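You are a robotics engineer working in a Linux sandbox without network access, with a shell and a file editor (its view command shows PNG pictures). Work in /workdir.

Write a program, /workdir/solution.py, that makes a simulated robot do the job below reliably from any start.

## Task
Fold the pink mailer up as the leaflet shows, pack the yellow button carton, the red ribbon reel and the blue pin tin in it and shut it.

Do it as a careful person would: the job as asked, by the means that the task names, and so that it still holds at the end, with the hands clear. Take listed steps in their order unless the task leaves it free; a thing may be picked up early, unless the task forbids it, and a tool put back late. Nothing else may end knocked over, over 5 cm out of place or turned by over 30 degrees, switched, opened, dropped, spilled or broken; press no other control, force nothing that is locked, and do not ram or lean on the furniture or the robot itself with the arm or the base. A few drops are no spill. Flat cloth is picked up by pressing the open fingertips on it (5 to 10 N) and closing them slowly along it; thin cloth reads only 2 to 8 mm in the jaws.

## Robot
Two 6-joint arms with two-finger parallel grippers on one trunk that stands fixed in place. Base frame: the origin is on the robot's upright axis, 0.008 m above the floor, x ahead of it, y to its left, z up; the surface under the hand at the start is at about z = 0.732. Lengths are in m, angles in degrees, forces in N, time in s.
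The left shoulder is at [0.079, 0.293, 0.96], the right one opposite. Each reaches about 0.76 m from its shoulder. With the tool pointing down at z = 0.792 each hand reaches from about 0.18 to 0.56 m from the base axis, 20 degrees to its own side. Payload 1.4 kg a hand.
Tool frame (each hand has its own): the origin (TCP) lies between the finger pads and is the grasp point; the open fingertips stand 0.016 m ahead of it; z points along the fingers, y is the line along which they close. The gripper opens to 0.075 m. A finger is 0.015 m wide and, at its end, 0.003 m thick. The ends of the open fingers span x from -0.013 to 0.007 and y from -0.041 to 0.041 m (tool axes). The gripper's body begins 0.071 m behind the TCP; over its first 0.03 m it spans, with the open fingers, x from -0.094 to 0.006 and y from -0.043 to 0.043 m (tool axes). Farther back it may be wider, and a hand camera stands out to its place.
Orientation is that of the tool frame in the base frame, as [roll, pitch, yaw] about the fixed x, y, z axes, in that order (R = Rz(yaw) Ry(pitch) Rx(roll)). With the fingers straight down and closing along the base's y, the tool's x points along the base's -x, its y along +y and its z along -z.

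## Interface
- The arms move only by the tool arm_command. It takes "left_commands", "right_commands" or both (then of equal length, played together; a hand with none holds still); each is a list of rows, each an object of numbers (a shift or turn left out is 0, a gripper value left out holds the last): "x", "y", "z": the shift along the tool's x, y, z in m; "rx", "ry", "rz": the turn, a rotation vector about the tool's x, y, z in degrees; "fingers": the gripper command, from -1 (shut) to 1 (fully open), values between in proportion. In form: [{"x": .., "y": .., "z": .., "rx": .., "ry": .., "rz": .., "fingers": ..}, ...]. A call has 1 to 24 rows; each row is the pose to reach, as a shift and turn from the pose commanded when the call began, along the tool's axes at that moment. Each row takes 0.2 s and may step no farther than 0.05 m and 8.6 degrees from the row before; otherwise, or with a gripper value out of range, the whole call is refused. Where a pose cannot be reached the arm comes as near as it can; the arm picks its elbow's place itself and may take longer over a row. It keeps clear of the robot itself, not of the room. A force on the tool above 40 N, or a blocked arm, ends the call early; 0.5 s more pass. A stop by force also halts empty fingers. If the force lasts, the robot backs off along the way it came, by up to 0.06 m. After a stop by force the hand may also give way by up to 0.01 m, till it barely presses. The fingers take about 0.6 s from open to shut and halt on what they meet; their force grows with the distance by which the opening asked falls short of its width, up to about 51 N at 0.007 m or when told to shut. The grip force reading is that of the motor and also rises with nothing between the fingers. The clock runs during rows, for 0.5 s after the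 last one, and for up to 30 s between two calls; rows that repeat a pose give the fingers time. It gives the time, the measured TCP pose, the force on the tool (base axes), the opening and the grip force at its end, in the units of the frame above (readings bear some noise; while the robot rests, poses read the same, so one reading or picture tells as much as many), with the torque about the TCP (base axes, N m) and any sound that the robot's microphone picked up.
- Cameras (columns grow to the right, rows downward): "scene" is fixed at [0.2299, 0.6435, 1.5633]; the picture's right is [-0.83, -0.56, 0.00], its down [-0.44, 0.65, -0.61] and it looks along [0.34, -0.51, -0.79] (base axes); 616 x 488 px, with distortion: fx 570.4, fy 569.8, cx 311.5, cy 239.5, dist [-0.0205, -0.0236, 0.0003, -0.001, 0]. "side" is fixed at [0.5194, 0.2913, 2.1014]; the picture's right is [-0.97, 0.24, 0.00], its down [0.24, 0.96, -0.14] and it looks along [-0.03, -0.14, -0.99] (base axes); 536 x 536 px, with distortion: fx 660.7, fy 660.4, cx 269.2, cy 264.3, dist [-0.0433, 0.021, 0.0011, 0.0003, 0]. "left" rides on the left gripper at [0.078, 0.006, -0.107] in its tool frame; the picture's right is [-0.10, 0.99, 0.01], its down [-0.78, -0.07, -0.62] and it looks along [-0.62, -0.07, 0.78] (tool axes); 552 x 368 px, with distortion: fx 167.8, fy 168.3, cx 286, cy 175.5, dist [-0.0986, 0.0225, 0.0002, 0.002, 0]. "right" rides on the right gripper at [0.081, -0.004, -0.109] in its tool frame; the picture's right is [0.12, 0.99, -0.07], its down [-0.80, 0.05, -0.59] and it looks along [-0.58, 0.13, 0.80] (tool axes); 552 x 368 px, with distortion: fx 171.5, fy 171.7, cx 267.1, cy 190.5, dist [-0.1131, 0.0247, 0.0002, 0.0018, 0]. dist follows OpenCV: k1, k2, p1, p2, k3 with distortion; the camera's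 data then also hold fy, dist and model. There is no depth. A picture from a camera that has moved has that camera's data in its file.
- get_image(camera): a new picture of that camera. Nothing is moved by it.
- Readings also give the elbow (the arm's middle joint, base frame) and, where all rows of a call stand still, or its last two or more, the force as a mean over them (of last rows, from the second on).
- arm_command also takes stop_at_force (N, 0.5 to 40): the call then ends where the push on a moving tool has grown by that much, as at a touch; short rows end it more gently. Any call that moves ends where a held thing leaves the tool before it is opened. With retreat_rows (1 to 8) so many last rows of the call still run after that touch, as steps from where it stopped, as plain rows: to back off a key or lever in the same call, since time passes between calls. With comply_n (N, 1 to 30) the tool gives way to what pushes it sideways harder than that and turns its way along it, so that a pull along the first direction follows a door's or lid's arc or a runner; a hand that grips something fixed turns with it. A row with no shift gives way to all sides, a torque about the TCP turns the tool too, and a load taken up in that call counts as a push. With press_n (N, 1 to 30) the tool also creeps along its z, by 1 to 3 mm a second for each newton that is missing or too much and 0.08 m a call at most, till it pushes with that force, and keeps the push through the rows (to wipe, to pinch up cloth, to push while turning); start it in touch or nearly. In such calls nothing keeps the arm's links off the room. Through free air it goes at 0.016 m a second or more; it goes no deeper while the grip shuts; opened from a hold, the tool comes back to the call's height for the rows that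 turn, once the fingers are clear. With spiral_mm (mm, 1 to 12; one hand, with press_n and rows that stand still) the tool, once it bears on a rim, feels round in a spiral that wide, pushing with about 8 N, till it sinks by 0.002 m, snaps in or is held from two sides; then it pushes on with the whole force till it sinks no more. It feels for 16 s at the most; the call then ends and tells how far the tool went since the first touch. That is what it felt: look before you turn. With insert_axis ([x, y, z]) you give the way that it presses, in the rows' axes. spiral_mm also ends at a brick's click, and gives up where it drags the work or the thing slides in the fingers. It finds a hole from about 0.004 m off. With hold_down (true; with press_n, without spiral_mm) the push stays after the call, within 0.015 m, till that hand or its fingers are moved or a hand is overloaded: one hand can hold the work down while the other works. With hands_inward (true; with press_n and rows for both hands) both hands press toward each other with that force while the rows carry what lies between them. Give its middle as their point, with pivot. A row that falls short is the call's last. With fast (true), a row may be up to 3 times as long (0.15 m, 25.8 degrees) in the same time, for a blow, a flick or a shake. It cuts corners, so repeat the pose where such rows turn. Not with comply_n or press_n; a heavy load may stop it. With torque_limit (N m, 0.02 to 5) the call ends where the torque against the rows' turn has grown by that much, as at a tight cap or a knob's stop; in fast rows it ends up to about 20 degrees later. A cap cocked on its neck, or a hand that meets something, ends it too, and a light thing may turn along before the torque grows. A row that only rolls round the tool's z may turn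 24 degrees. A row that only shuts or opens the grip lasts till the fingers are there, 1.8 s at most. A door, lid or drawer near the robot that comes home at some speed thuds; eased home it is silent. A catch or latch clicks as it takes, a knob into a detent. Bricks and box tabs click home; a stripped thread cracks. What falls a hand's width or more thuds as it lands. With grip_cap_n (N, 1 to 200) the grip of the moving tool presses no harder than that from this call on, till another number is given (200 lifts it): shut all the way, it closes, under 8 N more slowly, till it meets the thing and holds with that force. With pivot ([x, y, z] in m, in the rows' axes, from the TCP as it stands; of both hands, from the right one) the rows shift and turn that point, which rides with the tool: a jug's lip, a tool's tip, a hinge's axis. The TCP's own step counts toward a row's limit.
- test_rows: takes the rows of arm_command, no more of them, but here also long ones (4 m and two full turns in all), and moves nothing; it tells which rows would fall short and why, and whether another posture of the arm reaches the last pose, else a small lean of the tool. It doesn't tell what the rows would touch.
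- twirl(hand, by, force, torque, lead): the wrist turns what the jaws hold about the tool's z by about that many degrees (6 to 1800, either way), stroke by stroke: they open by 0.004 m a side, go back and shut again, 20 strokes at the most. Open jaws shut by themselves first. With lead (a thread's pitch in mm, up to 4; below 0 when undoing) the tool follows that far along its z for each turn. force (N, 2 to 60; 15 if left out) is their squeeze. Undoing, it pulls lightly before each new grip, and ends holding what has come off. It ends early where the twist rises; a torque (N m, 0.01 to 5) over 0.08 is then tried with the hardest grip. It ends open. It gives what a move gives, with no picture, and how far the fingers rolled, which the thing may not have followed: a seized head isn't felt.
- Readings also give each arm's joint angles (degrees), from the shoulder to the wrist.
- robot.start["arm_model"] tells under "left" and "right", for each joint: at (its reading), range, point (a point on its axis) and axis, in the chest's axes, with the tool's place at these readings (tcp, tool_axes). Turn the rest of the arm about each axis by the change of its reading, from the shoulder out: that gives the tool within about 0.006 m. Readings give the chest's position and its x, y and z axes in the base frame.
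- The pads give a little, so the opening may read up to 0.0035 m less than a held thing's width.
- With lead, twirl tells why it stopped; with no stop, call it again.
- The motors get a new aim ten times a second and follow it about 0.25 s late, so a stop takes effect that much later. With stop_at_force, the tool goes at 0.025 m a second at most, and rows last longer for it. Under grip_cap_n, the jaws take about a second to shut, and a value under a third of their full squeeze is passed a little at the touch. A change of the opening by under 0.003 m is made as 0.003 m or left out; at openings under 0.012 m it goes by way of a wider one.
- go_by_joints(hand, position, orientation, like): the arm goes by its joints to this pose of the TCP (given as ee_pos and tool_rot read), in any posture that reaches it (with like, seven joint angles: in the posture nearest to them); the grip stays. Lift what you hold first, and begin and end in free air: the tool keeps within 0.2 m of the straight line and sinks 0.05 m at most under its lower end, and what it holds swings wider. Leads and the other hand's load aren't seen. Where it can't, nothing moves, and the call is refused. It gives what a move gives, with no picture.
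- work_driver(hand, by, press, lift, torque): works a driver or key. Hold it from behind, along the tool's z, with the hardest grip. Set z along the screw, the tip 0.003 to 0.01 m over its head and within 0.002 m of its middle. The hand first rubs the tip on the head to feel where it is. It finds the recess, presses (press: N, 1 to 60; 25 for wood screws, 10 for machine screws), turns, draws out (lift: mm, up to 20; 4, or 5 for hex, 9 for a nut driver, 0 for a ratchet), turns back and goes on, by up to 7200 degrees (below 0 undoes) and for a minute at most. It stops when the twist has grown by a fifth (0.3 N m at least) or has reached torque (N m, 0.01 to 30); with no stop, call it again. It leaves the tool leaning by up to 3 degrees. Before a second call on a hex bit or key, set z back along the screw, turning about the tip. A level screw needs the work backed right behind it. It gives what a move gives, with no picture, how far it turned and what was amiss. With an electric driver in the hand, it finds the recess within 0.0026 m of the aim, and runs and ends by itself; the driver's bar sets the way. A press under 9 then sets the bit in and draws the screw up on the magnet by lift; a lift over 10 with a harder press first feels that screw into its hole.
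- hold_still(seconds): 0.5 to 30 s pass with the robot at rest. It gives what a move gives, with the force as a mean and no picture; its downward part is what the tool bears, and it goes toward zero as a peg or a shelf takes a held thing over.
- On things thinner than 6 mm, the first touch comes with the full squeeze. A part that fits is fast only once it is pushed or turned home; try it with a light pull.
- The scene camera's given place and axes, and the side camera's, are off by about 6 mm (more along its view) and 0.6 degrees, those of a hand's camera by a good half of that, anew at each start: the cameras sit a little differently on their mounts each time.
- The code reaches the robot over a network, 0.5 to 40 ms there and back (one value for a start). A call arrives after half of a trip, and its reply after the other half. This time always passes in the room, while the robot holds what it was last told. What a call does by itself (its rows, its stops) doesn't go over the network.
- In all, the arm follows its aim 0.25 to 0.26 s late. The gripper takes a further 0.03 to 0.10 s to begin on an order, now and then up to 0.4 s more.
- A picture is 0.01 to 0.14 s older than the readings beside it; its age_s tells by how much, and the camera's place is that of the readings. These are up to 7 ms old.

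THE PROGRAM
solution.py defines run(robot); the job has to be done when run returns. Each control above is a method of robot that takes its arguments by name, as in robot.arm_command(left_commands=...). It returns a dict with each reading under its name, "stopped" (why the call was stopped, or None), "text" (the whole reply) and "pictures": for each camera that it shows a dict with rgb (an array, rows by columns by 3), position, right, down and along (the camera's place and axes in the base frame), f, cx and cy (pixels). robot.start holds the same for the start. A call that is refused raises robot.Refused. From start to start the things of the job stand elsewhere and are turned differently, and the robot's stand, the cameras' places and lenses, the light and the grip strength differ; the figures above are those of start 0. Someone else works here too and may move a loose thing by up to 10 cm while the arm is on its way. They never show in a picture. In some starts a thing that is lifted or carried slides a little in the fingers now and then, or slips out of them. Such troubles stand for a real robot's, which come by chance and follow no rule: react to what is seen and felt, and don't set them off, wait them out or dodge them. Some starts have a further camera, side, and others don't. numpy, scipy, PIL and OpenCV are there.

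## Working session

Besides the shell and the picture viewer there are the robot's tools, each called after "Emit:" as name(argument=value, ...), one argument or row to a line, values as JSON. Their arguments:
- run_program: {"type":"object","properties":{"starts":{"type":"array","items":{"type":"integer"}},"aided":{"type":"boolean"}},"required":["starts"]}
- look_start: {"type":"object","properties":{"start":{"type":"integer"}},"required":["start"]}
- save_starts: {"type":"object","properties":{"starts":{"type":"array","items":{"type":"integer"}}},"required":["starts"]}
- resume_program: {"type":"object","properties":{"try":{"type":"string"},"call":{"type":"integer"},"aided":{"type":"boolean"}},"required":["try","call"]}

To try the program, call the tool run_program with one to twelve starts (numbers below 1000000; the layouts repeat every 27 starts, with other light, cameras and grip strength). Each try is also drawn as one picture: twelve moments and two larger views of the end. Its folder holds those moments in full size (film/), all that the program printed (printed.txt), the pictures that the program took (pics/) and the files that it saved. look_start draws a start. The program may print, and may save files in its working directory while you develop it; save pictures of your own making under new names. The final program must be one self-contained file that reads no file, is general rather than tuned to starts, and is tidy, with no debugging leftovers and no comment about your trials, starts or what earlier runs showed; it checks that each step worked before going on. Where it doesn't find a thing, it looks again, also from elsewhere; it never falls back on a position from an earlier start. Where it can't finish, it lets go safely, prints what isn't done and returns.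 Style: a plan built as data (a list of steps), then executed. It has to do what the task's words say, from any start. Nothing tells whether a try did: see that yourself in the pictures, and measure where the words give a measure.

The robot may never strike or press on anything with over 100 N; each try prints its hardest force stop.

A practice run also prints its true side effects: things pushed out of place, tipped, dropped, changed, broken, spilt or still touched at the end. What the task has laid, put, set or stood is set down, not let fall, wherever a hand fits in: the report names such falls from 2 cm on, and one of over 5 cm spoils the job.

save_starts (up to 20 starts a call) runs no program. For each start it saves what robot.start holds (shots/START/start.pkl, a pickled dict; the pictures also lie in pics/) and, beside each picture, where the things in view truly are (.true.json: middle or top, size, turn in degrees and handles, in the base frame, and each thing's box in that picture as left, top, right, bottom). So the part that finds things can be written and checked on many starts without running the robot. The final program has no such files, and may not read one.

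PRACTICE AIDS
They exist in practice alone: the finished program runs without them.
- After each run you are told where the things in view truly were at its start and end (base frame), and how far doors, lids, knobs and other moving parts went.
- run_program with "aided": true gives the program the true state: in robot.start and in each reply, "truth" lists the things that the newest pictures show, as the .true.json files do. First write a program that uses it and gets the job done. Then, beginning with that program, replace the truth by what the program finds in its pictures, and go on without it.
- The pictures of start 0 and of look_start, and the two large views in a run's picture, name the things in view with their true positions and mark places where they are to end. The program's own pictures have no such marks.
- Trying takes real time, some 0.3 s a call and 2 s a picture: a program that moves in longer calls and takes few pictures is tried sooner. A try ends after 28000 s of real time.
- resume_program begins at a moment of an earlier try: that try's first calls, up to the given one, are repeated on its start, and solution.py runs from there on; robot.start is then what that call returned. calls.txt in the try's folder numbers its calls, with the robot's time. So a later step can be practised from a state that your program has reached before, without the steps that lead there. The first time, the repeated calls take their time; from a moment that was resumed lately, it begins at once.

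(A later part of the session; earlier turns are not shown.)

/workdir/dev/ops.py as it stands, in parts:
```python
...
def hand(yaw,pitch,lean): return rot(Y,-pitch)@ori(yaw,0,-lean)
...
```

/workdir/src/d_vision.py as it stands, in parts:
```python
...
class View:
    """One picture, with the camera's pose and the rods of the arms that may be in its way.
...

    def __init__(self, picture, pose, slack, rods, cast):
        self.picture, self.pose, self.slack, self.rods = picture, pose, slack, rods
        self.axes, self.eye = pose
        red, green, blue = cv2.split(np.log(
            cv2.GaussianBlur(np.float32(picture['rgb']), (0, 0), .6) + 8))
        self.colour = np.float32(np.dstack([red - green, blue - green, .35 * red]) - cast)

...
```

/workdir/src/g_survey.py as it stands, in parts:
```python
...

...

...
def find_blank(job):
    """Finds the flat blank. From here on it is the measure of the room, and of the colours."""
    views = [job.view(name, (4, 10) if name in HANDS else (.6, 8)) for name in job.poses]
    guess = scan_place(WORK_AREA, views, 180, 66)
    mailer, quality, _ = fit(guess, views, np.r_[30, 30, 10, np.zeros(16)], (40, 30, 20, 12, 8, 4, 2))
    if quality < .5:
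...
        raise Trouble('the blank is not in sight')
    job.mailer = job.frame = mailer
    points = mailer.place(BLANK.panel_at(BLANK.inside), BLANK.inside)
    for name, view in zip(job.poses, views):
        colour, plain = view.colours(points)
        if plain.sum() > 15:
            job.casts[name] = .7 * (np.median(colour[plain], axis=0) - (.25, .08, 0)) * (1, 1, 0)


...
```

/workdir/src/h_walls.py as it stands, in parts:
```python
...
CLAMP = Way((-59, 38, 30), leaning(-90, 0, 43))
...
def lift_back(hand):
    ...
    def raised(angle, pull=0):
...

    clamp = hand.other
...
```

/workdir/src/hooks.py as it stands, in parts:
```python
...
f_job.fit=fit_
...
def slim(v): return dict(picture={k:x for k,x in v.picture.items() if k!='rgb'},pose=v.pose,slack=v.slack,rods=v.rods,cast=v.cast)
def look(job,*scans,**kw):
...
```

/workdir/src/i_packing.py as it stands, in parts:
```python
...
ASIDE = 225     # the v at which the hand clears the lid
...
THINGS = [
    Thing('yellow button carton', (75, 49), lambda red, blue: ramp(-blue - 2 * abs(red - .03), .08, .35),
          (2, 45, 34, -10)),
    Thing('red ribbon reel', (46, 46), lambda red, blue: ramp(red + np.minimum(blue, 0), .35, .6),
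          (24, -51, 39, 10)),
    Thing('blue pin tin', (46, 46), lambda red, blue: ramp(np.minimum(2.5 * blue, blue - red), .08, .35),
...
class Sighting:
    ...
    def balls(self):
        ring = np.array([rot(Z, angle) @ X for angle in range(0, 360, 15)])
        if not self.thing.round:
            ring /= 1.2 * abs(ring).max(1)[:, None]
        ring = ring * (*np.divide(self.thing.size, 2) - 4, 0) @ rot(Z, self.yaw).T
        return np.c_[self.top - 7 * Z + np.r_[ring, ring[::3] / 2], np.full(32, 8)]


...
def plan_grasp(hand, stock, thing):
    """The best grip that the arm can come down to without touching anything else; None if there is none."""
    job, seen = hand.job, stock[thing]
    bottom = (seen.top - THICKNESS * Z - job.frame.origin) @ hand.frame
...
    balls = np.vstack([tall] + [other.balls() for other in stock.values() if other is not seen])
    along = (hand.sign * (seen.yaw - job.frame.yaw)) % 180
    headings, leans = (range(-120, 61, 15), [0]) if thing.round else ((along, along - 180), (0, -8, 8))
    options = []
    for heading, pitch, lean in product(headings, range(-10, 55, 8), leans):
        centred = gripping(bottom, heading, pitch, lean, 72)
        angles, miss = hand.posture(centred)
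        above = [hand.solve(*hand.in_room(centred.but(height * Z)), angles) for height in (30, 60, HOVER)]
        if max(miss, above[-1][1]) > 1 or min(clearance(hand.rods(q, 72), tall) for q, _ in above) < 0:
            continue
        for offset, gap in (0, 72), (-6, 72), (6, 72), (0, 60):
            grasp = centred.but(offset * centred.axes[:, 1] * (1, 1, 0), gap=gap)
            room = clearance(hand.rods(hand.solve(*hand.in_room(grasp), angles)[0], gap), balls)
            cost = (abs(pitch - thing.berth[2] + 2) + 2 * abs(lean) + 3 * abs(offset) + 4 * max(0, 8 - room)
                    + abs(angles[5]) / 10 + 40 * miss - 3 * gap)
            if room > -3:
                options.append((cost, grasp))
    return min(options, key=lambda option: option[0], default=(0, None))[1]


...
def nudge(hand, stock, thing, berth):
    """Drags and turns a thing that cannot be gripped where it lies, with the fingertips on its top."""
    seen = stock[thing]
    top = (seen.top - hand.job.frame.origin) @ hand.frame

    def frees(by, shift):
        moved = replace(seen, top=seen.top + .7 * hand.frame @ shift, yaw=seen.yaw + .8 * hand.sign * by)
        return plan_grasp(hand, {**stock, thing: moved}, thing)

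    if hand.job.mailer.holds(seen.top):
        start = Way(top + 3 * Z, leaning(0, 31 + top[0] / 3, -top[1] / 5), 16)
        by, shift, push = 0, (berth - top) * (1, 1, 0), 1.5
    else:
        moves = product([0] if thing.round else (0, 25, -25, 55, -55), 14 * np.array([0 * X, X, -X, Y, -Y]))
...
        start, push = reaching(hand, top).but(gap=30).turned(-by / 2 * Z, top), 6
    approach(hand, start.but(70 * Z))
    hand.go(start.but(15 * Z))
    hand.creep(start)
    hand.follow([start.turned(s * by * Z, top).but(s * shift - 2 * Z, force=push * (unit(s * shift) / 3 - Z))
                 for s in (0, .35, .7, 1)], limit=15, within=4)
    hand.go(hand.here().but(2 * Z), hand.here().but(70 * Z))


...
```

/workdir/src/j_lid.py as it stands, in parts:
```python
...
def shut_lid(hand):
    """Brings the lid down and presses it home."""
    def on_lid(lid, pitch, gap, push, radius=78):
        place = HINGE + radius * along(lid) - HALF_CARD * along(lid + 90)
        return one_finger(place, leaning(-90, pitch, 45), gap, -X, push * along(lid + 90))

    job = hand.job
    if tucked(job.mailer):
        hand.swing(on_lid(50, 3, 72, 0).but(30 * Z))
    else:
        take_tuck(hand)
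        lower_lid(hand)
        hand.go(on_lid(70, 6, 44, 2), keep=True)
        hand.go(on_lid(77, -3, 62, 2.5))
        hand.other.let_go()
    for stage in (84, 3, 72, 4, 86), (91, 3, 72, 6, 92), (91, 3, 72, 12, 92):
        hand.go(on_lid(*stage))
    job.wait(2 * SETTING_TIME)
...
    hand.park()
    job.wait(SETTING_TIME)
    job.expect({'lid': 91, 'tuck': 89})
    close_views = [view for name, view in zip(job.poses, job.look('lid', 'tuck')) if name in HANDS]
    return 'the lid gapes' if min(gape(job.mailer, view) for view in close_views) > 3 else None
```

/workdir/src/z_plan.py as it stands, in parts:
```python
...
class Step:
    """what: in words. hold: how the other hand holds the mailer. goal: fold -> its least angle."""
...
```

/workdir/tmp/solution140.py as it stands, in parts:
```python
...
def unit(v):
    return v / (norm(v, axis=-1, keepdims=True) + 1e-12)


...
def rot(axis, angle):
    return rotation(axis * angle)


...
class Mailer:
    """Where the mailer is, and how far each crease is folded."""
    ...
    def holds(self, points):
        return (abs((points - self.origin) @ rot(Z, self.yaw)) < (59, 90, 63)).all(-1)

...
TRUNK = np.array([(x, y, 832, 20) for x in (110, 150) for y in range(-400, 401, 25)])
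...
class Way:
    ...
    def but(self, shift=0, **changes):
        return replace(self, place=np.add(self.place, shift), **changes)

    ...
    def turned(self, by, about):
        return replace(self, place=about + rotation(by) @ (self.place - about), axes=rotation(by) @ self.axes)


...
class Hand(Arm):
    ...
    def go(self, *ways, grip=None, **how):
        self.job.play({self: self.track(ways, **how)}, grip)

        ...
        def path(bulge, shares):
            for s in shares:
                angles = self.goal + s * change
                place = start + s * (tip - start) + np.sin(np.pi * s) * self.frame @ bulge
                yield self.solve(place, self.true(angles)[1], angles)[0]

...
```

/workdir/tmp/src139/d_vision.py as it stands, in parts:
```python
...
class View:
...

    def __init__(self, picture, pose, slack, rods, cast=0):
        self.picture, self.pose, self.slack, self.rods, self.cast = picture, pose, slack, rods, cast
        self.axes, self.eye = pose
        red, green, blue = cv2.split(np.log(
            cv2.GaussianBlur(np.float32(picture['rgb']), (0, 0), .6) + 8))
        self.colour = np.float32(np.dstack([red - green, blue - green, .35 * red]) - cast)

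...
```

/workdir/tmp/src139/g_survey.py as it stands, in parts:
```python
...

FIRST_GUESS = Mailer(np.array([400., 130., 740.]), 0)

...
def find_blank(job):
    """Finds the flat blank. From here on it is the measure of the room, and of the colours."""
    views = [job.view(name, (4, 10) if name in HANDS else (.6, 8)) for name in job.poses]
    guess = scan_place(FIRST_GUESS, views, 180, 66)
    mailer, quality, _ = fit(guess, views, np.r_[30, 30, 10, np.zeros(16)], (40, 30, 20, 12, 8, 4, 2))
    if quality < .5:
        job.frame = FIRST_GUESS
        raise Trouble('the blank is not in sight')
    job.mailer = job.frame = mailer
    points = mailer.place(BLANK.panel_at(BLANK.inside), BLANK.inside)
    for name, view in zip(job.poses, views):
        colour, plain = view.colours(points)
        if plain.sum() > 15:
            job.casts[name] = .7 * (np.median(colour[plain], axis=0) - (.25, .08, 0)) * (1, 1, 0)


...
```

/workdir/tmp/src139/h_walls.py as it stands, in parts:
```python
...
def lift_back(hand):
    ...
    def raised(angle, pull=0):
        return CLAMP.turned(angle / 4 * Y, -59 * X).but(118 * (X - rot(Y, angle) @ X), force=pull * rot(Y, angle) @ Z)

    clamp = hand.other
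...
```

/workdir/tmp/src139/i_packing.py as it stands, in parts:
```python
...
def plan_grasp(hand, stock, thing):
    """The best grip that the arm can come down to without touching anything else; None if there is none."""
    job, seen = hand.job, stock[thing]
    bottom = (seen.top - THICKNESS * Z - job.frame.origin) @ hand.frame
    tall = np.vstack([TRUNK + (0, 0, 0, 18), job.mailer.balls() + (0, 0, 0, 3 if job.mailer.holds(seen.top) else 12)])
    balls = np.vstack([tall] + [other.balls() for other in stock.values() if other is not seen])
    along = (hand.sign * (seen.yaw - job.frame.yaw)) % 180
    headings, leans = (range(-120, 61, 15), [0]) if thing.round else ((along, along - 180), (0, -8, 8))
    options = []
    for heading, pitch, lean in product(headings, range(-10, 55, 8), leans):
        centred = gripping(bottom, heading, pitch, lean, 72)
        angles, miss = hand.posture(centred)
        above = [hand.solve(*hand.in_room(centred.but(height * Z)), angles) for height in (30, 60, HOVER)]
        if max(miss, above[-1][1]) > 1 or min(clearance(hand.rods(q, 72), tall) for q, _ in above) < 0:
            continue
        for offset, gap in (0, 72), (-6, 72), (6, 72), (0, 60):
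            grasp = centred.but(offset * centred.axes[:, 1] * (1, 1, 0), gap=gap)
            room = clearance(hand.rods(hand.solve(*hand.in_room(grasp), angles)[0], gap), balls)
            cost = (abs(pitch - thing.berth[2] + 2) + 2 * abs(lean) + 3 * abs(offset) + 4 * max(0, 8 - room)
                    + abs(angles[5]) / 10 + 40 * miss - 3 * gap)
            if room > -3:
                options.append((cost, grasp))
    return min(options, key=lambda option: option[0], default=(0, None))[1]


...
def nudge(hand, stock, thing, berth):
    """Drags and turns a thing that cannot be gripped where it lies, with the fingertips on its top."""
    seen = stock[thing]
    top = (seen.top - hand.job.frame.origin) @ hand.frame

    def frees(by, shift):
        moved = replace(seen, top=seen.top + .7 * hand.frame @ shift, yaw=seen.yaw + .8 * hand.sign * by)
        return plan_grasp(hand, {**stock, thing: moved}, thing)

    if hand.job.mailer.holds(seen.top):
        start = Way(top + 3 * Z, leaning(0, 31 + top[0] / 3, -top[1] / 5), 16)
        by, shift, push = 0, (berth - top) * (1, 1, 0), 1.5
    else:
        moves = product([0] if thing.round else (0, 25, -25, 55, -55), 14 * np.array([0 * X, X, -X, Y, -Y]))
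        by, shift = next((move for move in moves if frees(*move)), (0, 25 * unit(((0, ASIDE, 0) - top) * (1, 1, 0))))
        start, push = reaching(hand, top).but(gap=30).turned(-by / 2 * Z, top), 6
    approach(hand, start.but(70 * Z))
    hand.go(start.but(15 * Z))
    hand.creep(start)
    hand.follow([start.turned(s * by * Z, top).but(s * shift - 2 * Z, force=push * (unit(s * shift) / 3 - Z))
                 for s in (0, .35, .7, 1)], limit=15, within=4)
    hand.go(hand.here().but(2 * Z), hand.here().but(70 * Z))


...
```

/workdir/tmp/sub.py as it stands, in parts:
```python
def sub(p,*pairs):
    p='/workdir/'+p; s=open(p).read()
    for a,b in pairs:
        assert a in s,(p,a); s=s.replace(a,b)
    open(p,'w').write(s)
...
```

```bash
cd /workdir; cat src/j_lid.py src/z_plan.py
```

```text
from i_packing import *


# ---------------------------------------------------------------- the lid

HINGE = np.array([59, 5, 63.2])
POST = Way((-14, 30, 150), leaning(-90, 15, 34))
FRONT_STOP = Way((-64, 25, 18), leaning(-90, 24, 43))
BESIDE_LID = Way((-4, 82, 70), leaning(90, 0, 42), 74)


def along(angle):
    """The direction of a panel that has come so far from upright toward the front."""
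    return rot(Y, -angle) @ Z


def fold_wing(hand, overfold):
    """Sweeps a wing inward, well past square. It is pushed low down, where the lid gives least."""
    def at(angle, push=0):
        give, height, radius = (interp(angle, (0, 12, 50, 100, 150), values) for values in (
            (lid - 4, lid + 6, lid + 8, 0, -9), (*[39 + inset] * 3, 48, 52), (*[38 - inset] * 3, 37, 37)))
        swung = rot(Z, angle)
        place = HINGE + 77 * Y + height * along(give) + swung @ (3, radius, 0)
        axes = leaning(interp(angle, (0, 120), (55, 70)), interp(angle, (0, 70, 150), (-12, -5, 35)),
                       interp(angle, (0, 50), (43, 52)))
        return Way(place, axes, 0, -push * swung @ X)

    lid, inset = hand.job.mailer.folds['lid'], 3 * hand.job.misses
    if hand.job.mailer.folds[f'{hand.side} wing'] > 60:
        overfold += 4
    hand.swing(at(0).but((20, 42, 36)))
    hand.go(at(0).but(20 * X), speed=90)
    hand.follow([at(0)], within=4)
    hand.follow([at(angle, 2.8) for angle in (12, 26, 40, 55, 70, 85, 100)], within=8)
    hand.follow([at(angle, 2.5) for angle in (115, 130, 141, overfold)], within=4)
    hand.job.wait(SETTING_TIME)
    hand.go(*(at(angle) for angle in (135, 115, 95, 80)), at(80).but((0, 60, 10)), speed=70)
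    hand.park()
    hand.job.expect({f'{hand.side} wing': 88})
    hand.job.look(f'{hand.side} wing')


def bend_tuck(hand):
    """Takes the tuck flap by its faces and rolls it toward the front, leaving the lid upright."""
    def at(lid, tuck, gap=0, twist=0):
        place = HINGE + 51 * Y + 114.6 * along(lid - 1) + 23 * along(lid + tuck - 1)
        return Way(place, leaning(-90, lid + tuck, 56), gap, torque=-twist * Y)

    now = hand.job.mailer.folds['lid'], hand.job.mailer.folds['tuck']
    hand.swing(at(*now, 40).back(75))
    hand.go(at(*now, 40), speed=80)
    hand.go(at(*now, 12), at(*now), grip=35)
    if not 1 < hand.width < 8:
        raise Trouble('the tuck flap is not between the fingers')
    hand.go(*(at(*stage, twist=.2) for stage in np.linspace(now, (-26, 106), 6)[1:]), spin=45)
    hand.job.wait(2 * SETTING_TIME)
    hand.go(at(-14, 86), at(-3, 68), at(-3, 68, 24), at(-3, 68, 24).back(75), speed=80, spin=50)
    hand.park()
    hand.job.expect({'lid': -4, 'tuck': 59})
    hand.job.look('lid', 'tuck')


def straddle(lid, tuck, on_tuck=0, on_lid=0, gap=None):
    """One finger outside the tuck flap, the other close behind the lid."""
    pitch, shutting, bending = np.clip(lid - 22, -8, 38), along(lid + 90), along(lid + tuck + 90)
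    reach = 114.6 * along(lid) + 40 * along(lid + tuck) - HALF_CARD * bending
    gap = gap or (reach @ shutting + 3) / (along(pitch + 90) @ shutting)
    return one_finger(HINGE + reach, leaning(-90, pitch, 45), gap, X, on_tuck * bending + on_lid * shutting)


def back_stop(push=0):
    """One fingertip on the table, the other against the top of the back wall."""
    return one_finger(np.array([68, 42, 1]), leaning(-10, -9, 48), 68, Z, -push * Z)


def take_tuck(hand):
    """Bends the tuck flap past square, while the other hand keeps the lid from falling forward."""
    job, other = hand.job, hand.other
    lid, tuck = job.mailer.folds['lid'] - 4, job.mailer.folds['tuck']
    over = straddle(lid, tuck, gap=65)
    other.swing(POST.but((-40, 90, 20)))
    hand.swing(over.but((0, 90, 35)))
    job.check()
    other.go(POST.but(-30 * X), POST, speed=90)
    hand.go(over.but(30 * Z), over.but(8 * Z), speed=80)
    stages = (lid + 2, tuck + 6, 1), (4, tuck + 8, 1.5), (7, 75, 2.5), (6, 86, 3.5), (6, 96, 4), (5, 104, 4)
    hand.follow([straddle(*stage, gap=65) for stage in stages] + [straddle(4, 112, 3.5, gap=48)], grip=25)
    other.go(POST.but(-30 * X), POST.but((-40, 150, 0)), speed=120)


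def lower_lid(hand):
    """Brings the lid down with the tuck flap held in, while the other hand keeps the box from sliding:
    forward while the lid is steep, then backward."""
    def look(lid):
        job.expect({'lid': lid, 'tuck': 116})
        job.look('lid', 'tuck')

    def lower(*angles):
        hand.follow([straddle(angle, 111, 3, 2) for angle in angles])

    job, other = hand.job, hand.other
    job.expect({'lid': 5, 'tuck': 116})
    other.swing(FRONT_STOP.but((-25, 60, 45)))
    look(5)
    other.go(FRONT_STOP.but(-18 * X), FRONT_STOP, speed=70)
    lower(10, 20, 30, 40)
    other.go(FRONT_STOP.but(-18 * X), FRONT_STOP.but((-30, 130, 60)), speed=90)
    job.expect({'lid': 35})
    other.swing(back_stop().but((32, 120, 90)))
    other.go(back_stop().but((32, 20, 70)), back_stop().but((32, 0, 8)), speed=100)
    look(35)
    if job.mailer.folds['lid'] < 26:
        raise Trouble('a wing has caught on the side wall')
    other.go(back_stop().but(5 * Z), back_stop(), back_stop(5), back_stop(10))
    lower(40, 50, 60, 70)


def raise_lid(hand):
    """Lifts a lid whose tuck flap has missed the box, with the fingertips under that flap."""
    def under(angle, push=0):
        inward = along(angle + tuck + 90)
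        place = HINGE - 22 * Y + 114.6 * along(angle - 3) + 40 * along(angle + tuck - 3)
        return Way(place + interp(angle, (0, 55), (3, 28)) * inward, leaning(-90, 50, 24), 0, -push * inward)

    lid, tuck = hand.job.mailer.folds['lid'], hand.job.mailer.folds['tuck']
    hand.swing(under(lid).but((-30, 110, 30)))
    hand.go(under(lid).but((-45, 0, 10)), under(lid).but(-10 * X), speed=90)
    hand.go(*(under(angle, 2) for angle in np.linspace(lid, -50, 9)), speed=70)
    hand.job.wait(2 * SETTING_TIME)
    hand.go(under(-20), under(0), under(22), under(22).but(80 * Y), speed=80)
    hand.park()
    hand.job.expect({'lid': 4, 'tuck': 45})
    hand.job.look('lid', 'tuck')
    if hand.job.mailer.folds['lid'] > 20:
        raise Trouble('the lid has not come up')


def tucked(mailer):
    return mailer.folds['lid'] + mailer.folds['tuck'] > 150


def gape(mailer, view):
    """How wide a band of shade shows between the lid and the nearer side wall."""
    side = np.sign((view.eye - mailer.origin) @ rot(Z, mailer.yaw) @ Y)
    strip = np.array(list(product(range(-45, -14, 5), side * np.arange(60, 90), [HINGE[2] + HALF_CARD])))
    colour, plain = view.colours(mailer.origin + strip @ rot(Z, mailer.yaw).T)
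    return 30 * np.mean(plain & (colour[:, 2] < np.percentile(colour[:, 2], 90) - .15))


def shut_lid(hand):
    """Brings the lid down and presses it home."""
    def on_lid(lid, pitch, gap, push, radius=78):
        place = HINGE + radius * along(lid) - HALF_CARD * along(lid + 90)
        return one_finger(place, leaning(-90, pitch, 45), gap, -X, push * along(lid + 90))

    job = hand.job
    if tucked(job.mailer):
        hand.swing(on_lid(50, 3, 72, 0).but(30 * Z))
    else:
        take_tuck(hand)
        lower_lid(hand)
        hand.go(on_lid(70, 6, 44, 2), keep=True)
        hand.go(on_lid(77, -3, 62, 2.5))
        hand.other.let_go()
    for stage in (84, 3, 72, 4, 86), (91, 3, 72, 6, 92), (91, 3, 72, 12, 92):
        hand.go(on_lid(*stage))
    job.wait(2 * SETTING_TIME)
    hand.go(*(on_lid(angle, 3, 72, 0, 92) for angle in (90, 80, 60, 40)), on_lid(40, 3, 72, 0, 92).but((0, 90, 40)))
    hand.park()
    job.wait(SETTING_TIME)
    job.expect({'lid': 91, 'tuck': 89})
    close_views = [view for name, view in zip(job.poses, job.look('lid', 'tuck')) if name in HANDS]
    return 'the lid gapes' if min(gape(job.mailer, view) for view in close_views) > 3 else None
from j_lid import *


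# ---------------------------------------------------------------- the plan

@dataclass
class Step:
    """what: in words. hold: how the other hand holds the mailer. goal: fold -> its least angle."""
    what: str
    action: callable
    side: str = None
    details: tuple = ()
    hold: Way = None
    goal: dict = field(default_factory=dict)
    tries: int = 4


def side_steps(side):
    folded = {f'{side} outer': 80}
    return [Step(f'make room for the {side} wall', make_room, side, (FOR_SIDE_WALL[side],), CLAMP),
            Step(f'roll the {side} wall over', roll_side, side, hold=CLAMP, goal=folded),
            Step(f'lock the {side} wall', lock_side, side, hold=CLAMP, goal=folded)]


PLAN = [
    Step('find the mailer', calibrate),
    Step('slide the blank within reach', slide_blank, tries=5),
    Step('lift the front wall off the table', lift_front, 'left', goal={'front': 10}, tries=14),
    Step('fold the front wall up', fold_front, 'right', hold=ON_BASE, goal={'front': 75}),
    Step('make room for the back wall', make_room, 'right', (FOR_BACK_WALL,), CLAMP),
    Step('lift the back wall off the table', lift_back, 'right', hold=CLAMP, goal={'back': 15}),
    Step('make room for the ears', make_room, 'right', (FOR_EARS,), CLAMP),
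    Step('fold the back wall up', fold_back, 'left', hold=ON_FLAP, goal={'back': 70}),
    *(Step(f'fold the {side} {wall} ear in', fold_ear, side, (wall,), ON_FLAP, {f'{side} {wall} ear': 72})
      for side in HANDS for wall in ('back', 'front')),
    *side_steps('right'),
    *side_steps('left'),
    Step('move the box between the arms', make_room, 'left', (FOR_PACKING,), CLAMP),
    *(Step(f'pack the {thing.name}', pack, 'right', (thing, leeway), tries=8)
      for thing, leeway in zip(THINGS, (14, 14, np.inf))),
    *(Step(f'see that the {thing.name} still lies right', pack, 'right', (thing, np.inf)) for thing in THINGS[:-1]),
    Step('make room for the lid', make_room, 'right', (FOR_LID,), CLAMP),
    *(Step(f'fold the {side} lid wing in', fold_wing, side, (overfold,), CLAMP, {f'{side} wing': 84})
      for side, overfold in (('right', 147), ('left', 151))),
    Step('bend the tuck flap', bend_tuck, 'left', hold=CLAMP, goal={'tuck': 45}),
    Step('shut the lid', shut_lid, 'right', goal={'lid': 82}, tries=6),
]
REOPEN = Step('open the lid again', raise_lid, 'right', hold=BESIDE_LID)
FOLDS = list(dict.fromkeys(name for step in PLAN for name in step.goal))
# By how much a fold may fall short of its goal later on before it is done again.
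LEEWAY = {fold_front: 23, fold_back: 18, fold_ear: 18, roll_side: 18, fold_wing: 1, bend_tuck: 18}


def shortfall(job, step, leeway=0):
    """What is amiss with the step's folds, in words; None if nothing is."""
    for name, least in step.goal.items():
        if job.mailer.folds[name] < least - leeway:
            return f'the {name} crease stands at {job.mailer.folds[name]:.0f} degrees'
    return None


def attempt(job, step):
    if not step.side:
        return step.action(job)
    hand = job.hands[step.side]
    if step.hold is not ON_FLAP:
        hold(hand, None)
    hold(hand.other, step.hold)
    hold(hand, None)
    if not step.hold:
        hand.other.park()
    job.loose |= set(step.goal)
    return step.action(hand, *step.details) or shortfall(job, step)


def clear_hands(job):
    for hand in sorted(job.hands.values(), key=lambda hand: hand.holding is not None):
        with suppress(Trouble):
            hand.let_go()


def repairs(job, done):
    """The steps to do again: those whose folds have come undone, and the placing of a shifted mailer."""
    if not done or not job.spot or tucked(job.mailer):
        return []
    shifted = job.mailer.apart(job.spot) > 50
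    placing = [step for step in done if shifted and step.action in (slide_blank, make_room)][-1:]
    if job.mailer.folds['lid'] > 20:
        return [REOPEN, *placing, done[-1]] if done[-1].action is bend_tuck else []
    return [step for step in done if shortfall(job, step, LEEWAY.get(step.action, np.inf))] + placing


def carry_out(job, step, done=()):
    """Tries a step till it is seen to have worked. Gives what was amiss last, or None."""
    for misses in range(step.tries):
        job.misses = misses
        try:
            amiss = attempt(job, step)
        except Trouble as trouble:
            amiss = str(trouble)
            clear_hands(job)
        if not amiss:
            return None
        print(f'{step.what}: {amiss}')
        if job.spot:
            with suppress(Trouble):
                job.look(*(name for name in FOLDS if name in job.loose))
        if misses + 1 < step.tries and any(carry_out(job, repair) for repair in repairs(job, done)):
            break
    return amiss


def run(robot):
    job = Job(robot)
    for number, step in enumerate(PLAN):
        if carry_out(job, step, PLAN[:number]):
            clear_hands(job)
            print('Not done:', '; '.join(left.what for left in PLAN[number:]))
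            return
    print('The mailer is folded, packed and shut.')
```

```bash
cd /workdir; python3 - <<'EOF'
import sys; sys.path[:0]=['tmp']
from sub import *
if 'FIRST_GUESS' in open('src/g_survey.py').read():
    s=open('src/g_survey.py').read()
    s=s.replace("FIRST_GUESS = Mailer(np.array([400., 130., 740.]), 0)","WORK_AREA = Mailer(np.array([400., 130., 740.]), 0)    # the middle of what is searched for the blank")
    s=s.replace("        job.frame = FIRST_GUESS\n","        job.frame = WORK_AREA    # the hands park round it, and the next try looks from there\n").replace('FIRST_GUESS','WORK_AREA')
    open('src/g_survey.py','w').write(s)
    sub('src/h_walls.py',("""        return CLAMP.turned(angle / 4 * Y, -59 * X).but(118 * (X - rot(Y, angle) @ X), force=pull * rot(Y, angle) @ Z)
""","""        base = rot(Y, angle)
        return CLAMP.turned(angle / 4 * Y, -59 * X).but(118 * (X - base @ X), force=pull * base @ Z)
"""))
    sub('src/i_packing.py',("""    tall = np.vstack([TRUNK + (0, 0, 0, 18), job.mailer.balls() + (0, 0, 0, 3 if job.mailer.holds(seen.top) else 12)])
""","""    margin = 3 if job.mailer.holds(seen.top) else 12
    tall = np.vstack([TRUNK + (0, 0, 0, 18), job.mailer.balls() + (0, 0, 0, margin)])
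"""),("""        by, shift = next((move for move in moves if frees(*move)), (0, 25 * unit(((0, ASIDE, 0) - top) * (1, 1, 0))))
""","""        into_the_open = 0, 25 * unit(((0, ASIDE, 0) - top) * (1, 1, 0))
        by, shift = next((move for move in moves if frees(*move)), into_the_open)
"""))
    sub('src/j_lid.py',("""    hand.go(*(on_lid(angle, 3, 72, 0, 92) for angle in (90, 80, 60, 40)), on_lid(40, 3, 72, 0, 92).but((0, 90, 40)))
""","""    rising = [on_lid(angle, 3, 72, 0, 92) for angle in (90, 80, 60, 40)]
    hand.go(*rising, rising[-1].but((0, 90, 40)))
"""))
    sub('src/z_plan.py',("""    *(Step(f'see that the {thing.name} still lies right', pack, 'right', (thing, np.inf)) for thing in THINGS[:-1]),
""","""    *(Step(f'see that the {thing.name} still lies right', pack, 'right', (thing, np.inf))
      for thing in THINGS[:-1]),
"""))
    sub('src/d_vision.py',("self.picture, self.pose, self.slack, self.rods, self.cast = picture, pose, slack, rods, cast","self.picture, self.pose, self.slack, self.rods = picture, pose, slack, rods"),("rods, cast=0):","rods, cast):"))
    sub('src/hooks.py',("def slim(v):","_vi=View.__init__\ndef vi(s,picture,pose,slack,rods,cast=0): _vi(s,picture,pose,slack,rods,cast); s.cast=cast\nView.__init__=vi\ndef slim(v):"))
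EOF
python3 build.py; awk 'length>115{print FILENAME":"NR": "length}' solution.py; grep -n "View(" solution.py; grep -n "#" solution.py | grep -v "# -----" | cut -c1-150; python3 -m pyflakes solution.py 2>&1 | head; python3 -c "import solution; print(len(solution.PLAN))"; grep -nE "open\(|pickle|truth|start [0-9]" solution.py; cp solution.py tmp/solution140.py; rm -rf tmp/src140; cp -r src tmp/src140
```

```text
836:        return View(picture, pose, slack or usual, rods, self.casts[name])
71:JOINTS = [0, 1, 3, 4, 5, 6]                            # the readings of the six joints that move
72:TIP = 16                                               # from the TCP to the fingertips
73:STIFFNESS = np.radians([80, 80, 80, 10, 10, 10])       # N m for each degree that a joint lags
74:FRICTION = np.array([.48, .48, .5, 1.05, 1.05, .78])   # lag of a joint that bears nothing
75:BINDING = np.array([0, .135, .13, .22, .1, 0])         # more lag, for each N m that it bears
76:DROOP = np.array([0, .033, .027, .06, .2, 0])          # sag, for each N m that it bears
80:# How an arm differs from its readings: name -> (the likeliest values, their spread).
213:ROLLED = 90, 93, 87     # the three creases of a finished side wall
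778:        self.loose = set()      # the creases that are broken in and free to swing
779:        self.fallen = set()     # the things that have slipped, and are to be set down anew
780:        self.clicks = 0         # heard since a side wall was last raised
781:        self.misses = 0         # the failed tries of the step at hand
875:WORK_AREA = Mailer(np.array([400., 130., 740.]), 0)    # the middle of what is searched for the blank
877:# Poses like those of the work, from which a hand's camera sights the blank: u, v, w, yaw, pitch, lean.
894:        job.frame = WORK_AREA    # the hands park round it, and the next try looks from there
1121:SETTING_TIME = 5    # a crease takes its set while it is held overfolded
1135:        # The finger hooks the table's edge, unless the wall juts out past that.
1163:    for room in 20, 15, 10, 5, 0:    # the pitch for which the robot's trunk leaves room
1338:    for rock, grip in (8, 35), (12, 26), (15, 19):    # the twist has to prise the jaws apart a little
1373:HOVER = 85      # the height at which a held thing clears the walls
1374:ASIDE = 225     # the v at which the hand clears the lid
1375:BLUSH = .08     # how much redder a thing looks between the pink walls
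1826:# By how much a fold may fall short of its goal later on before it is done again.
python3.13: No module named pyflakes
29
```

Emit:
run_program(
  starts=[135,136,137,138,139,140,141,142,143,144,145,146],
  aided=false,
)

```text
start 135: the program ran to its end; ended at 993 s after 1286 calls; force stops 0; side effects: none; picture: runs/140_start135/film.png
truly, at the start (base frame, m): pink mailer middle [0.378, 0.192, 0.734], turned -102.0 degrees; yellow button carton middle [0.511, -0.102, 0.75], turned 46.0 degrees; pink mailer inside top [0.382, 0.191, 0.735], turned -102.0 degrees; red ribbon reel middle [0.351, -0.118, 0.749], turned 149.0 degrees; blue pin tin middle [0.424, -0.13, 0.749], turned 121.0 degrees; notions board middle [0.429, -0.112, 0.737], turned -83.0 degrees; pink mailer front wall middle [0.29, 0.21, 0.734], turned to 0.0 degrees (shut 90.0, open 0.0); pink mailer right inner wall middle [0.338, 0.002, 0.734], turned to 0.0 degrees (shut 90.0, open 0.0); pink mailer back wall middle [0.467, 0.173, 0.734], turned to -0.0 degrees (shut 90.0, open 0.0); pink mailer right outer wall middle [0.352, 0.069, 0.734], turned to -0.0 degrees (shut 90.0, open 0.0); pink mailer right front ear middle [0.267, 0.096, 0.734], turned to -0.0 degrees (shut 90.0, open 0.0); pink mailer left outer wall middle [0.404, 0.314, 0.734], turned to -0.0 degrees (shut 90.0, open 0.0); pink mailer left front ear middle [0.315, 0.324, 0.734], turned to -0.0 degrees (shut 90.0, open 0.0); pink mailer right wall top middle [0.345, 0.035, 0.734], turned to 0.0 degrees (shut 90.0, open 0.0); pink mailer right back ear middle [0.441, 0.06, 0.734], turned to 0.0 degrees (shut 90.0, open 0.0); pink mailer left wall top middle [0.411, 0.348, 0.734], turned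 to 0.0 degrees (shut 90.0, open 0.0)
truly, at the end (base frame, m): pink mailer right wall top middle [0.363, -0.03, 0.796], turned to 92.4 degrees (shut 90.0, open 0.0); pink mailer left wall top middle [0.372, 0.15, 0.796], turned to 92.8 degrees (shut 90.0, open 0.0); pink mailer right outer wall middle [0.363, -0.033, 0.765], turned to 89.6 degrees (shut 90.0, open 0.0); notions board middle [0.429, -0.111, 0.737], turned -83.0 degrees; pink mailer right lid wing middle [0.364, -0.022, 0.771], turned to 89.0 degrees (shut 90.0, open 0.0); pink mailer left outer wall middle [0.372, 0.153, 0.765], turned to 89.6 degrees (shut 90.0, open 0.0); pink mailer right inner wall middle [0.363, -0.026, 0.765], turned to 86.9 degrees (shut 90.0, open 0.0); pink mailer left lid wing middle [0.373, 0.142, 0.771], turned to 89.0 degrees (shut 90.0, open 0.0); pink mailer left inner wall middle [0.372, 0.146, 0.765], turned to 86.5 degrees (shut 90.0, open 0.0); pink mailer lid middle [0.368, 0.06, 0.794], turned to 91.5 degrees (shut 90.0, open 0.0); pink mailer back wall middle [0.426, 0.057, 0.765], turned to 90.8 degrees (shut 90.0, open 0.0); pink mailer tuck flap middle [0.312, 0.063, 0.764], turned to 88.1 degrees (shut 90.0, open 0.0); pink mailer front wall middle [0.308, 0.063, 0.765], turned to 89.4 degrees (shut 90.0, open 0.0); mailer leaflet middle [0.828, 0.251, 0.865], turned -90.0 degrees
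truly, parts that move: pink mailer front wall turns from 90 (shut) to 0 (open) degrees: 0 at the start, 0 to 141.8 on the way, 89.4 at the end; pink mailer right inner wall turns from 90 (shut) to 0 (open) degrees: 0 at the start, 0 to 110.9 on the way, 86.9 at the end; pink mailer back wall turns from 90 (shut) to 0 (open) degrees: -0 at the start, -0 to 143 on the way, 90.8 at the end; pink mailer right outer wall turns from 90 (shut) to 0 (open) degrees: -0 at the start, -0 to 90.4 on the way, 89.6 at the end; pink mailer right front ear turns from 90 (shut) to 0 (open) degrees: -0 at the start, -14.6 to 150.3 on the way, 89.5 at the end; pink mailer left outer wall turns from 90 (shut) to 0 (open) degrees: -0 at the start, -0 to 90.4 on the way, 89.6 at the end; pink mailer left front ear turns from 90 (shut) to 0 (open) degrees: -0 at the start, -14.6 to 147.5 on the way, 89.5 at the end; pink mailer right wall top turns from 90 (shut) to 0 (open) degrees: 0 at the start, 0 to 93.7 on the way, 92.4 at the end
The mailer is folded, packed and shut.

start 136: the program ran to its end; ended at 1000 s after 1316 calls; force stops 0; side effects: none; picture: runs/140_start136/film.png
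truly, at the start (base frame, m): pink mailer middle [0.348, 0.169, 0.737], turned -66.0 degrees; yellow button carton middle [0.399, -0.129, 0.752], turned -8.0 degrees; pink mailer inside top [0.352, 0.171, 0.738], turned -66.0 degrees; red ribbon reel middle [0.487, -0.105, 0.753], turned 165.0 degrees; blue pin tin middle [0.55, -0.131, 0.751], turned -20.0 degrees; pink mailer front wall middle [0.266, 0.133, 0.737], turned to 0.0 degrees (shut 90.0, open 0.0); pink mailer left front ear middle [0.22, 0.239, 0.737], turned to -0.0 degrees (shut 90.0, open 0.0); pink mailer right front ear middle [0.314, 0.027, 0.737], turned to -0.0 degrees (shut 90.0, open 0.0); pink mailer left outer wall middle [0.298, 0.283, 0.737], turned to -0.0 degrees (shut 90.0, open 0.0); pink mailer right outer wall middle [0.399, 0.055, 0.737], turned to -0.0 degrees (shut 90.0, open 0.0); pink mailer back wall middle [0.431, 0.206, 0.737], turned to -0.0 degrees (shut 90.0, open 0.0); pink mailer left wall top middle [0.283, 0.315, 0.737], turned to 0.0 degrees (shut 90.0, open 0.0); pink mailer right wall top middle [0.413, 0.023, 0.737], turned to 0.0 degrees (shut 90.0, open 0.0); pink mailer left back ear middle [0.383, 0.312, 0.737], turned to 0.0 degrees (shut 90.0, open 0.0); pink mailer right back ear middle [0.477, 0.099, 0.737], turned to 0.0 degrees (shut 90.0, open 0.0); pink mailer left inner wall middle [0.27, 0.347, 0.737], turned to 0.0 degrees (shut 90.0, open 0.0)
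truly, at the end (base frame, m): pink mailer right wall top middle [0.373, -0.055, 0.799], turned to 92.6 degrees (shut 90.0, open 0.0); pink mailer left wall top middle [0.372, 0.126, 0.799], turned to 92.8 degrees (shut 90.0, open 0.0); pink mailer right outer wall middle [0.373, -0.058, 0.768], turned to 89.6 degrees (shut 90.0, open 0.0); pink mailer right lid wing middle [0.374, -0.046, 0.774], turned to 91.4 degrees (shut 90.0, open 0.0); pink mailer right inner wall middle [0.373, -0.051, 0.768], turned to 86.7 degrees (shut 90.0, open 0.0); pink mailer left outer wall middle [0.372, 0.129, 0.768], turned to 89.6 degrees (shut 90.0, open 0.0); pink mailer left lid wing middle [0.373, 0.118, 0.774], turned to 89.7 degrees (shut 90.0, open 0.0); pink mailer left inner wall middle [0.372, 0.122, 0.768], turned to 86.5 degrees (shut 90.0, open 0.0); notions board middle [0.483, -0.12, 0.74], turned 96.0 degrees; pink mailer lid middle [0.373, 0.036, 0.797], turned to 91.5 degrees (shut 90.0, open 0.0); pink mailer back wall middle [0.431, 0.036, 0.768], turned to 90.8 degrees (shut 90.0, open 0.0); pink mailer tuck flap middle [0.316, 0.035, 0.767], turned to 88.1 degrees (shut 90.0, open 0.0); pink mailer front wall middle [0.313, 0.035, 0.768], turned to 89.4 degrees (shut 90.0, open 0.0); small yellow t-shirt middle [0.402, 0.675, 0.77], its own corners (two of the hem, then the upper outer ends) [[0.371, 0.662, 0.748], [0.397, 0.656, 0.74], [0.464, 0.591, 0.74], [0.37, 0.773, 0.741]], the middle of its top edge [0.445, 0.694, 0.741], 21% lying open
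truly, parts that move: pink mailer front wall turns from 90 (shut) to 0 (open) degrees: 0 at the start, 0 to 140.4 on the way, 89.4 at the end; pink mailer left front ear turns from 90 (shut) to 0 (open) degrees: -0 at the start, -11.6 to 149.8 on the way, 89.5 at the end; pink mailer right front ear turns from 90 (shut) to 0 (open) degrees: -0 at the start, -11.6 to 151 on the way, 89.5 at the end; pink mailer left outer wall turns from 90 (shut) to 0 (open) degrees: -0 at the start, -0 to 90.4 on the way, 89.6 at the end; pink mailer right outer wall turns from 90 (shut) to 0 (open) degrees: -0 at the start, -0 to 90.4 on the way, 89.6 at the end; pink mailer back wall turns from 90 (shut) to 0 (open) degrees: -0 at the start, -0 to 145 on the way, 90.8 at the end; pink mailer left wall top turns from 90 (shut) to 0 (open) degrees: 0 at the start, 0 to 94 on the way, 92.8 at the end; pink mailer right wall top turns from 90 (shut) to 0 (open) degrees: 0 at the start, 0 to 98.2 on the way, 92.6 at the end
The mailer is folded, packed and shut.

start 137: the program ran to its end; ended at 1148 s after 1537 calls; force stops 0; side effects: none; picture: runs/140_start137/film.png
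truly, at the start (base frame, m): pink mailer middle [0.405, 0.257, 0.737], turned -59.0 degrees; yellow button carton middle [0.556, -0.042, 0.752], turned 140.0 degrees; pink mailer inside top [0.409, 0.259, 0.738], turned -59.0 degrees; red ribbon reel middle [0.399, -0.123, 0.753], turned -167.0 degrees; blue pin tin middle [0.475, -0.063, 0.752], turned -76.0 degrees; pink mailer front wall middle [0.328, 0.21, 0.737], turned to 0.0 degrees (shut 90.0, open 0.0); pink mailer left front ear middle [0.269, 0.311, 0.737], turned to -0.0 degrees (shut 90.0, open 0.0); pink mailer left outer wall middle [0.341, 0.364, 0.737], turned to -0.0 degrees (shut 90.0, open 0.0); pink mailer left wall top middle [0.323, 0.394, 0.737], turned to 0.0 degrees (shut 90.0, open 0.0); pink mailer right front ear middle [0.389, 0.111, 0.737], turned to -0.0 degrees (shut 90.0, open 0.0); pink mailer left inner wall middle [0.305, 0.423, 0.737], turned to 0.0 degrees (shut 90.0, open 0.0); pink mailer back wall middle [0.483, 0.304, 0.737], turned to -0.0 degrees (shut 90.0, open 0.0); pink mailer right outer wall middle [0.47, 0.15, 0.737], turned to -0.0 degrees (shut 90.0, open 0.0); pink mailer left back ear middle [0.422, 0.402, 0.737], turned to 0.0 degrees (shut 90.0, open 0.0); pink mailer right wall top middle [0.488, 0.12, 0.737], turned to 0.0 degrees (shut 90.0, open 0.0); pink mailer right back ear middle [0.542, 0.203, 0.737], turned to 0.0 degrees (shut 90.0, open 0.0)
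truly, at the end (base frame, m): pink mailer right wall top middle [0.391, -0.013, 0.8], turned to 92.7 degrees (shut 90.0, open 0.0); pink mailer left wall top middle [0.379, 0.167, 0.8], turned to 92.2 degrees (shut 90.0, open 0.0); pink mailer right outer wall middle [0.391, -0.017, 0.768], turned to 89.6 degrees (shut 90.0, open 0.0); pink mailer right lid wing middle [0.391, -0.005, 0.774], turned to 89.0 degrees (shut 90.0, open 0.0); pink mailer right inner wall middle [0.39, -0.009, 0.768], turned to 86.7 degrees (shut 90.0, open 0.0); pink mailer left outer wall middle [0.379, 0.17, 0.768], turned to 89.6 degrees (shut 90.0, open 0.0); pink mailer left inner wall middle [0.38, 0.163, 0.768], turned to 87.2 degrees (shut 90.0, open 0.0); pink mailer left lid wing middle [0.381, 0.158, 0.774], turned to 92.0 degrees (shut 90.0, open 0.0); notions board middle [0.489, -0.079, 0.74], turned -66.0 degrees; pink mailer lid middle [0.386, 0.077, 0.797], turned to 91.5 degrees (shut 90.0, open 0.0); pink mailer back wall middle [0.443, 0.08, 0.768], turned to 90.8 degrees (shut 90.0, open 0.0); pink mailer tuck flap middle [0.329, 0.073, 0.767], turned to 88.1 degrees (shut 90.0, open 0.0); pink mailer front wall middle [0.326, 0.073, 0.768], turned to 89.4 degrees (shut 90.0, open 0.0); small yellow t-shirt middle [0.448, 0.711, 0.769], its own corners (two of the hem, then the upper outer ends) [[0.416, 0.699, 0.747], [0.442, 0.693, 0.74], [0.507, 0.625, 0.74], [0.421, 0.81, 0.74]], the middle of its top edge [0.492, 0.728, 0.741], 21% lying open
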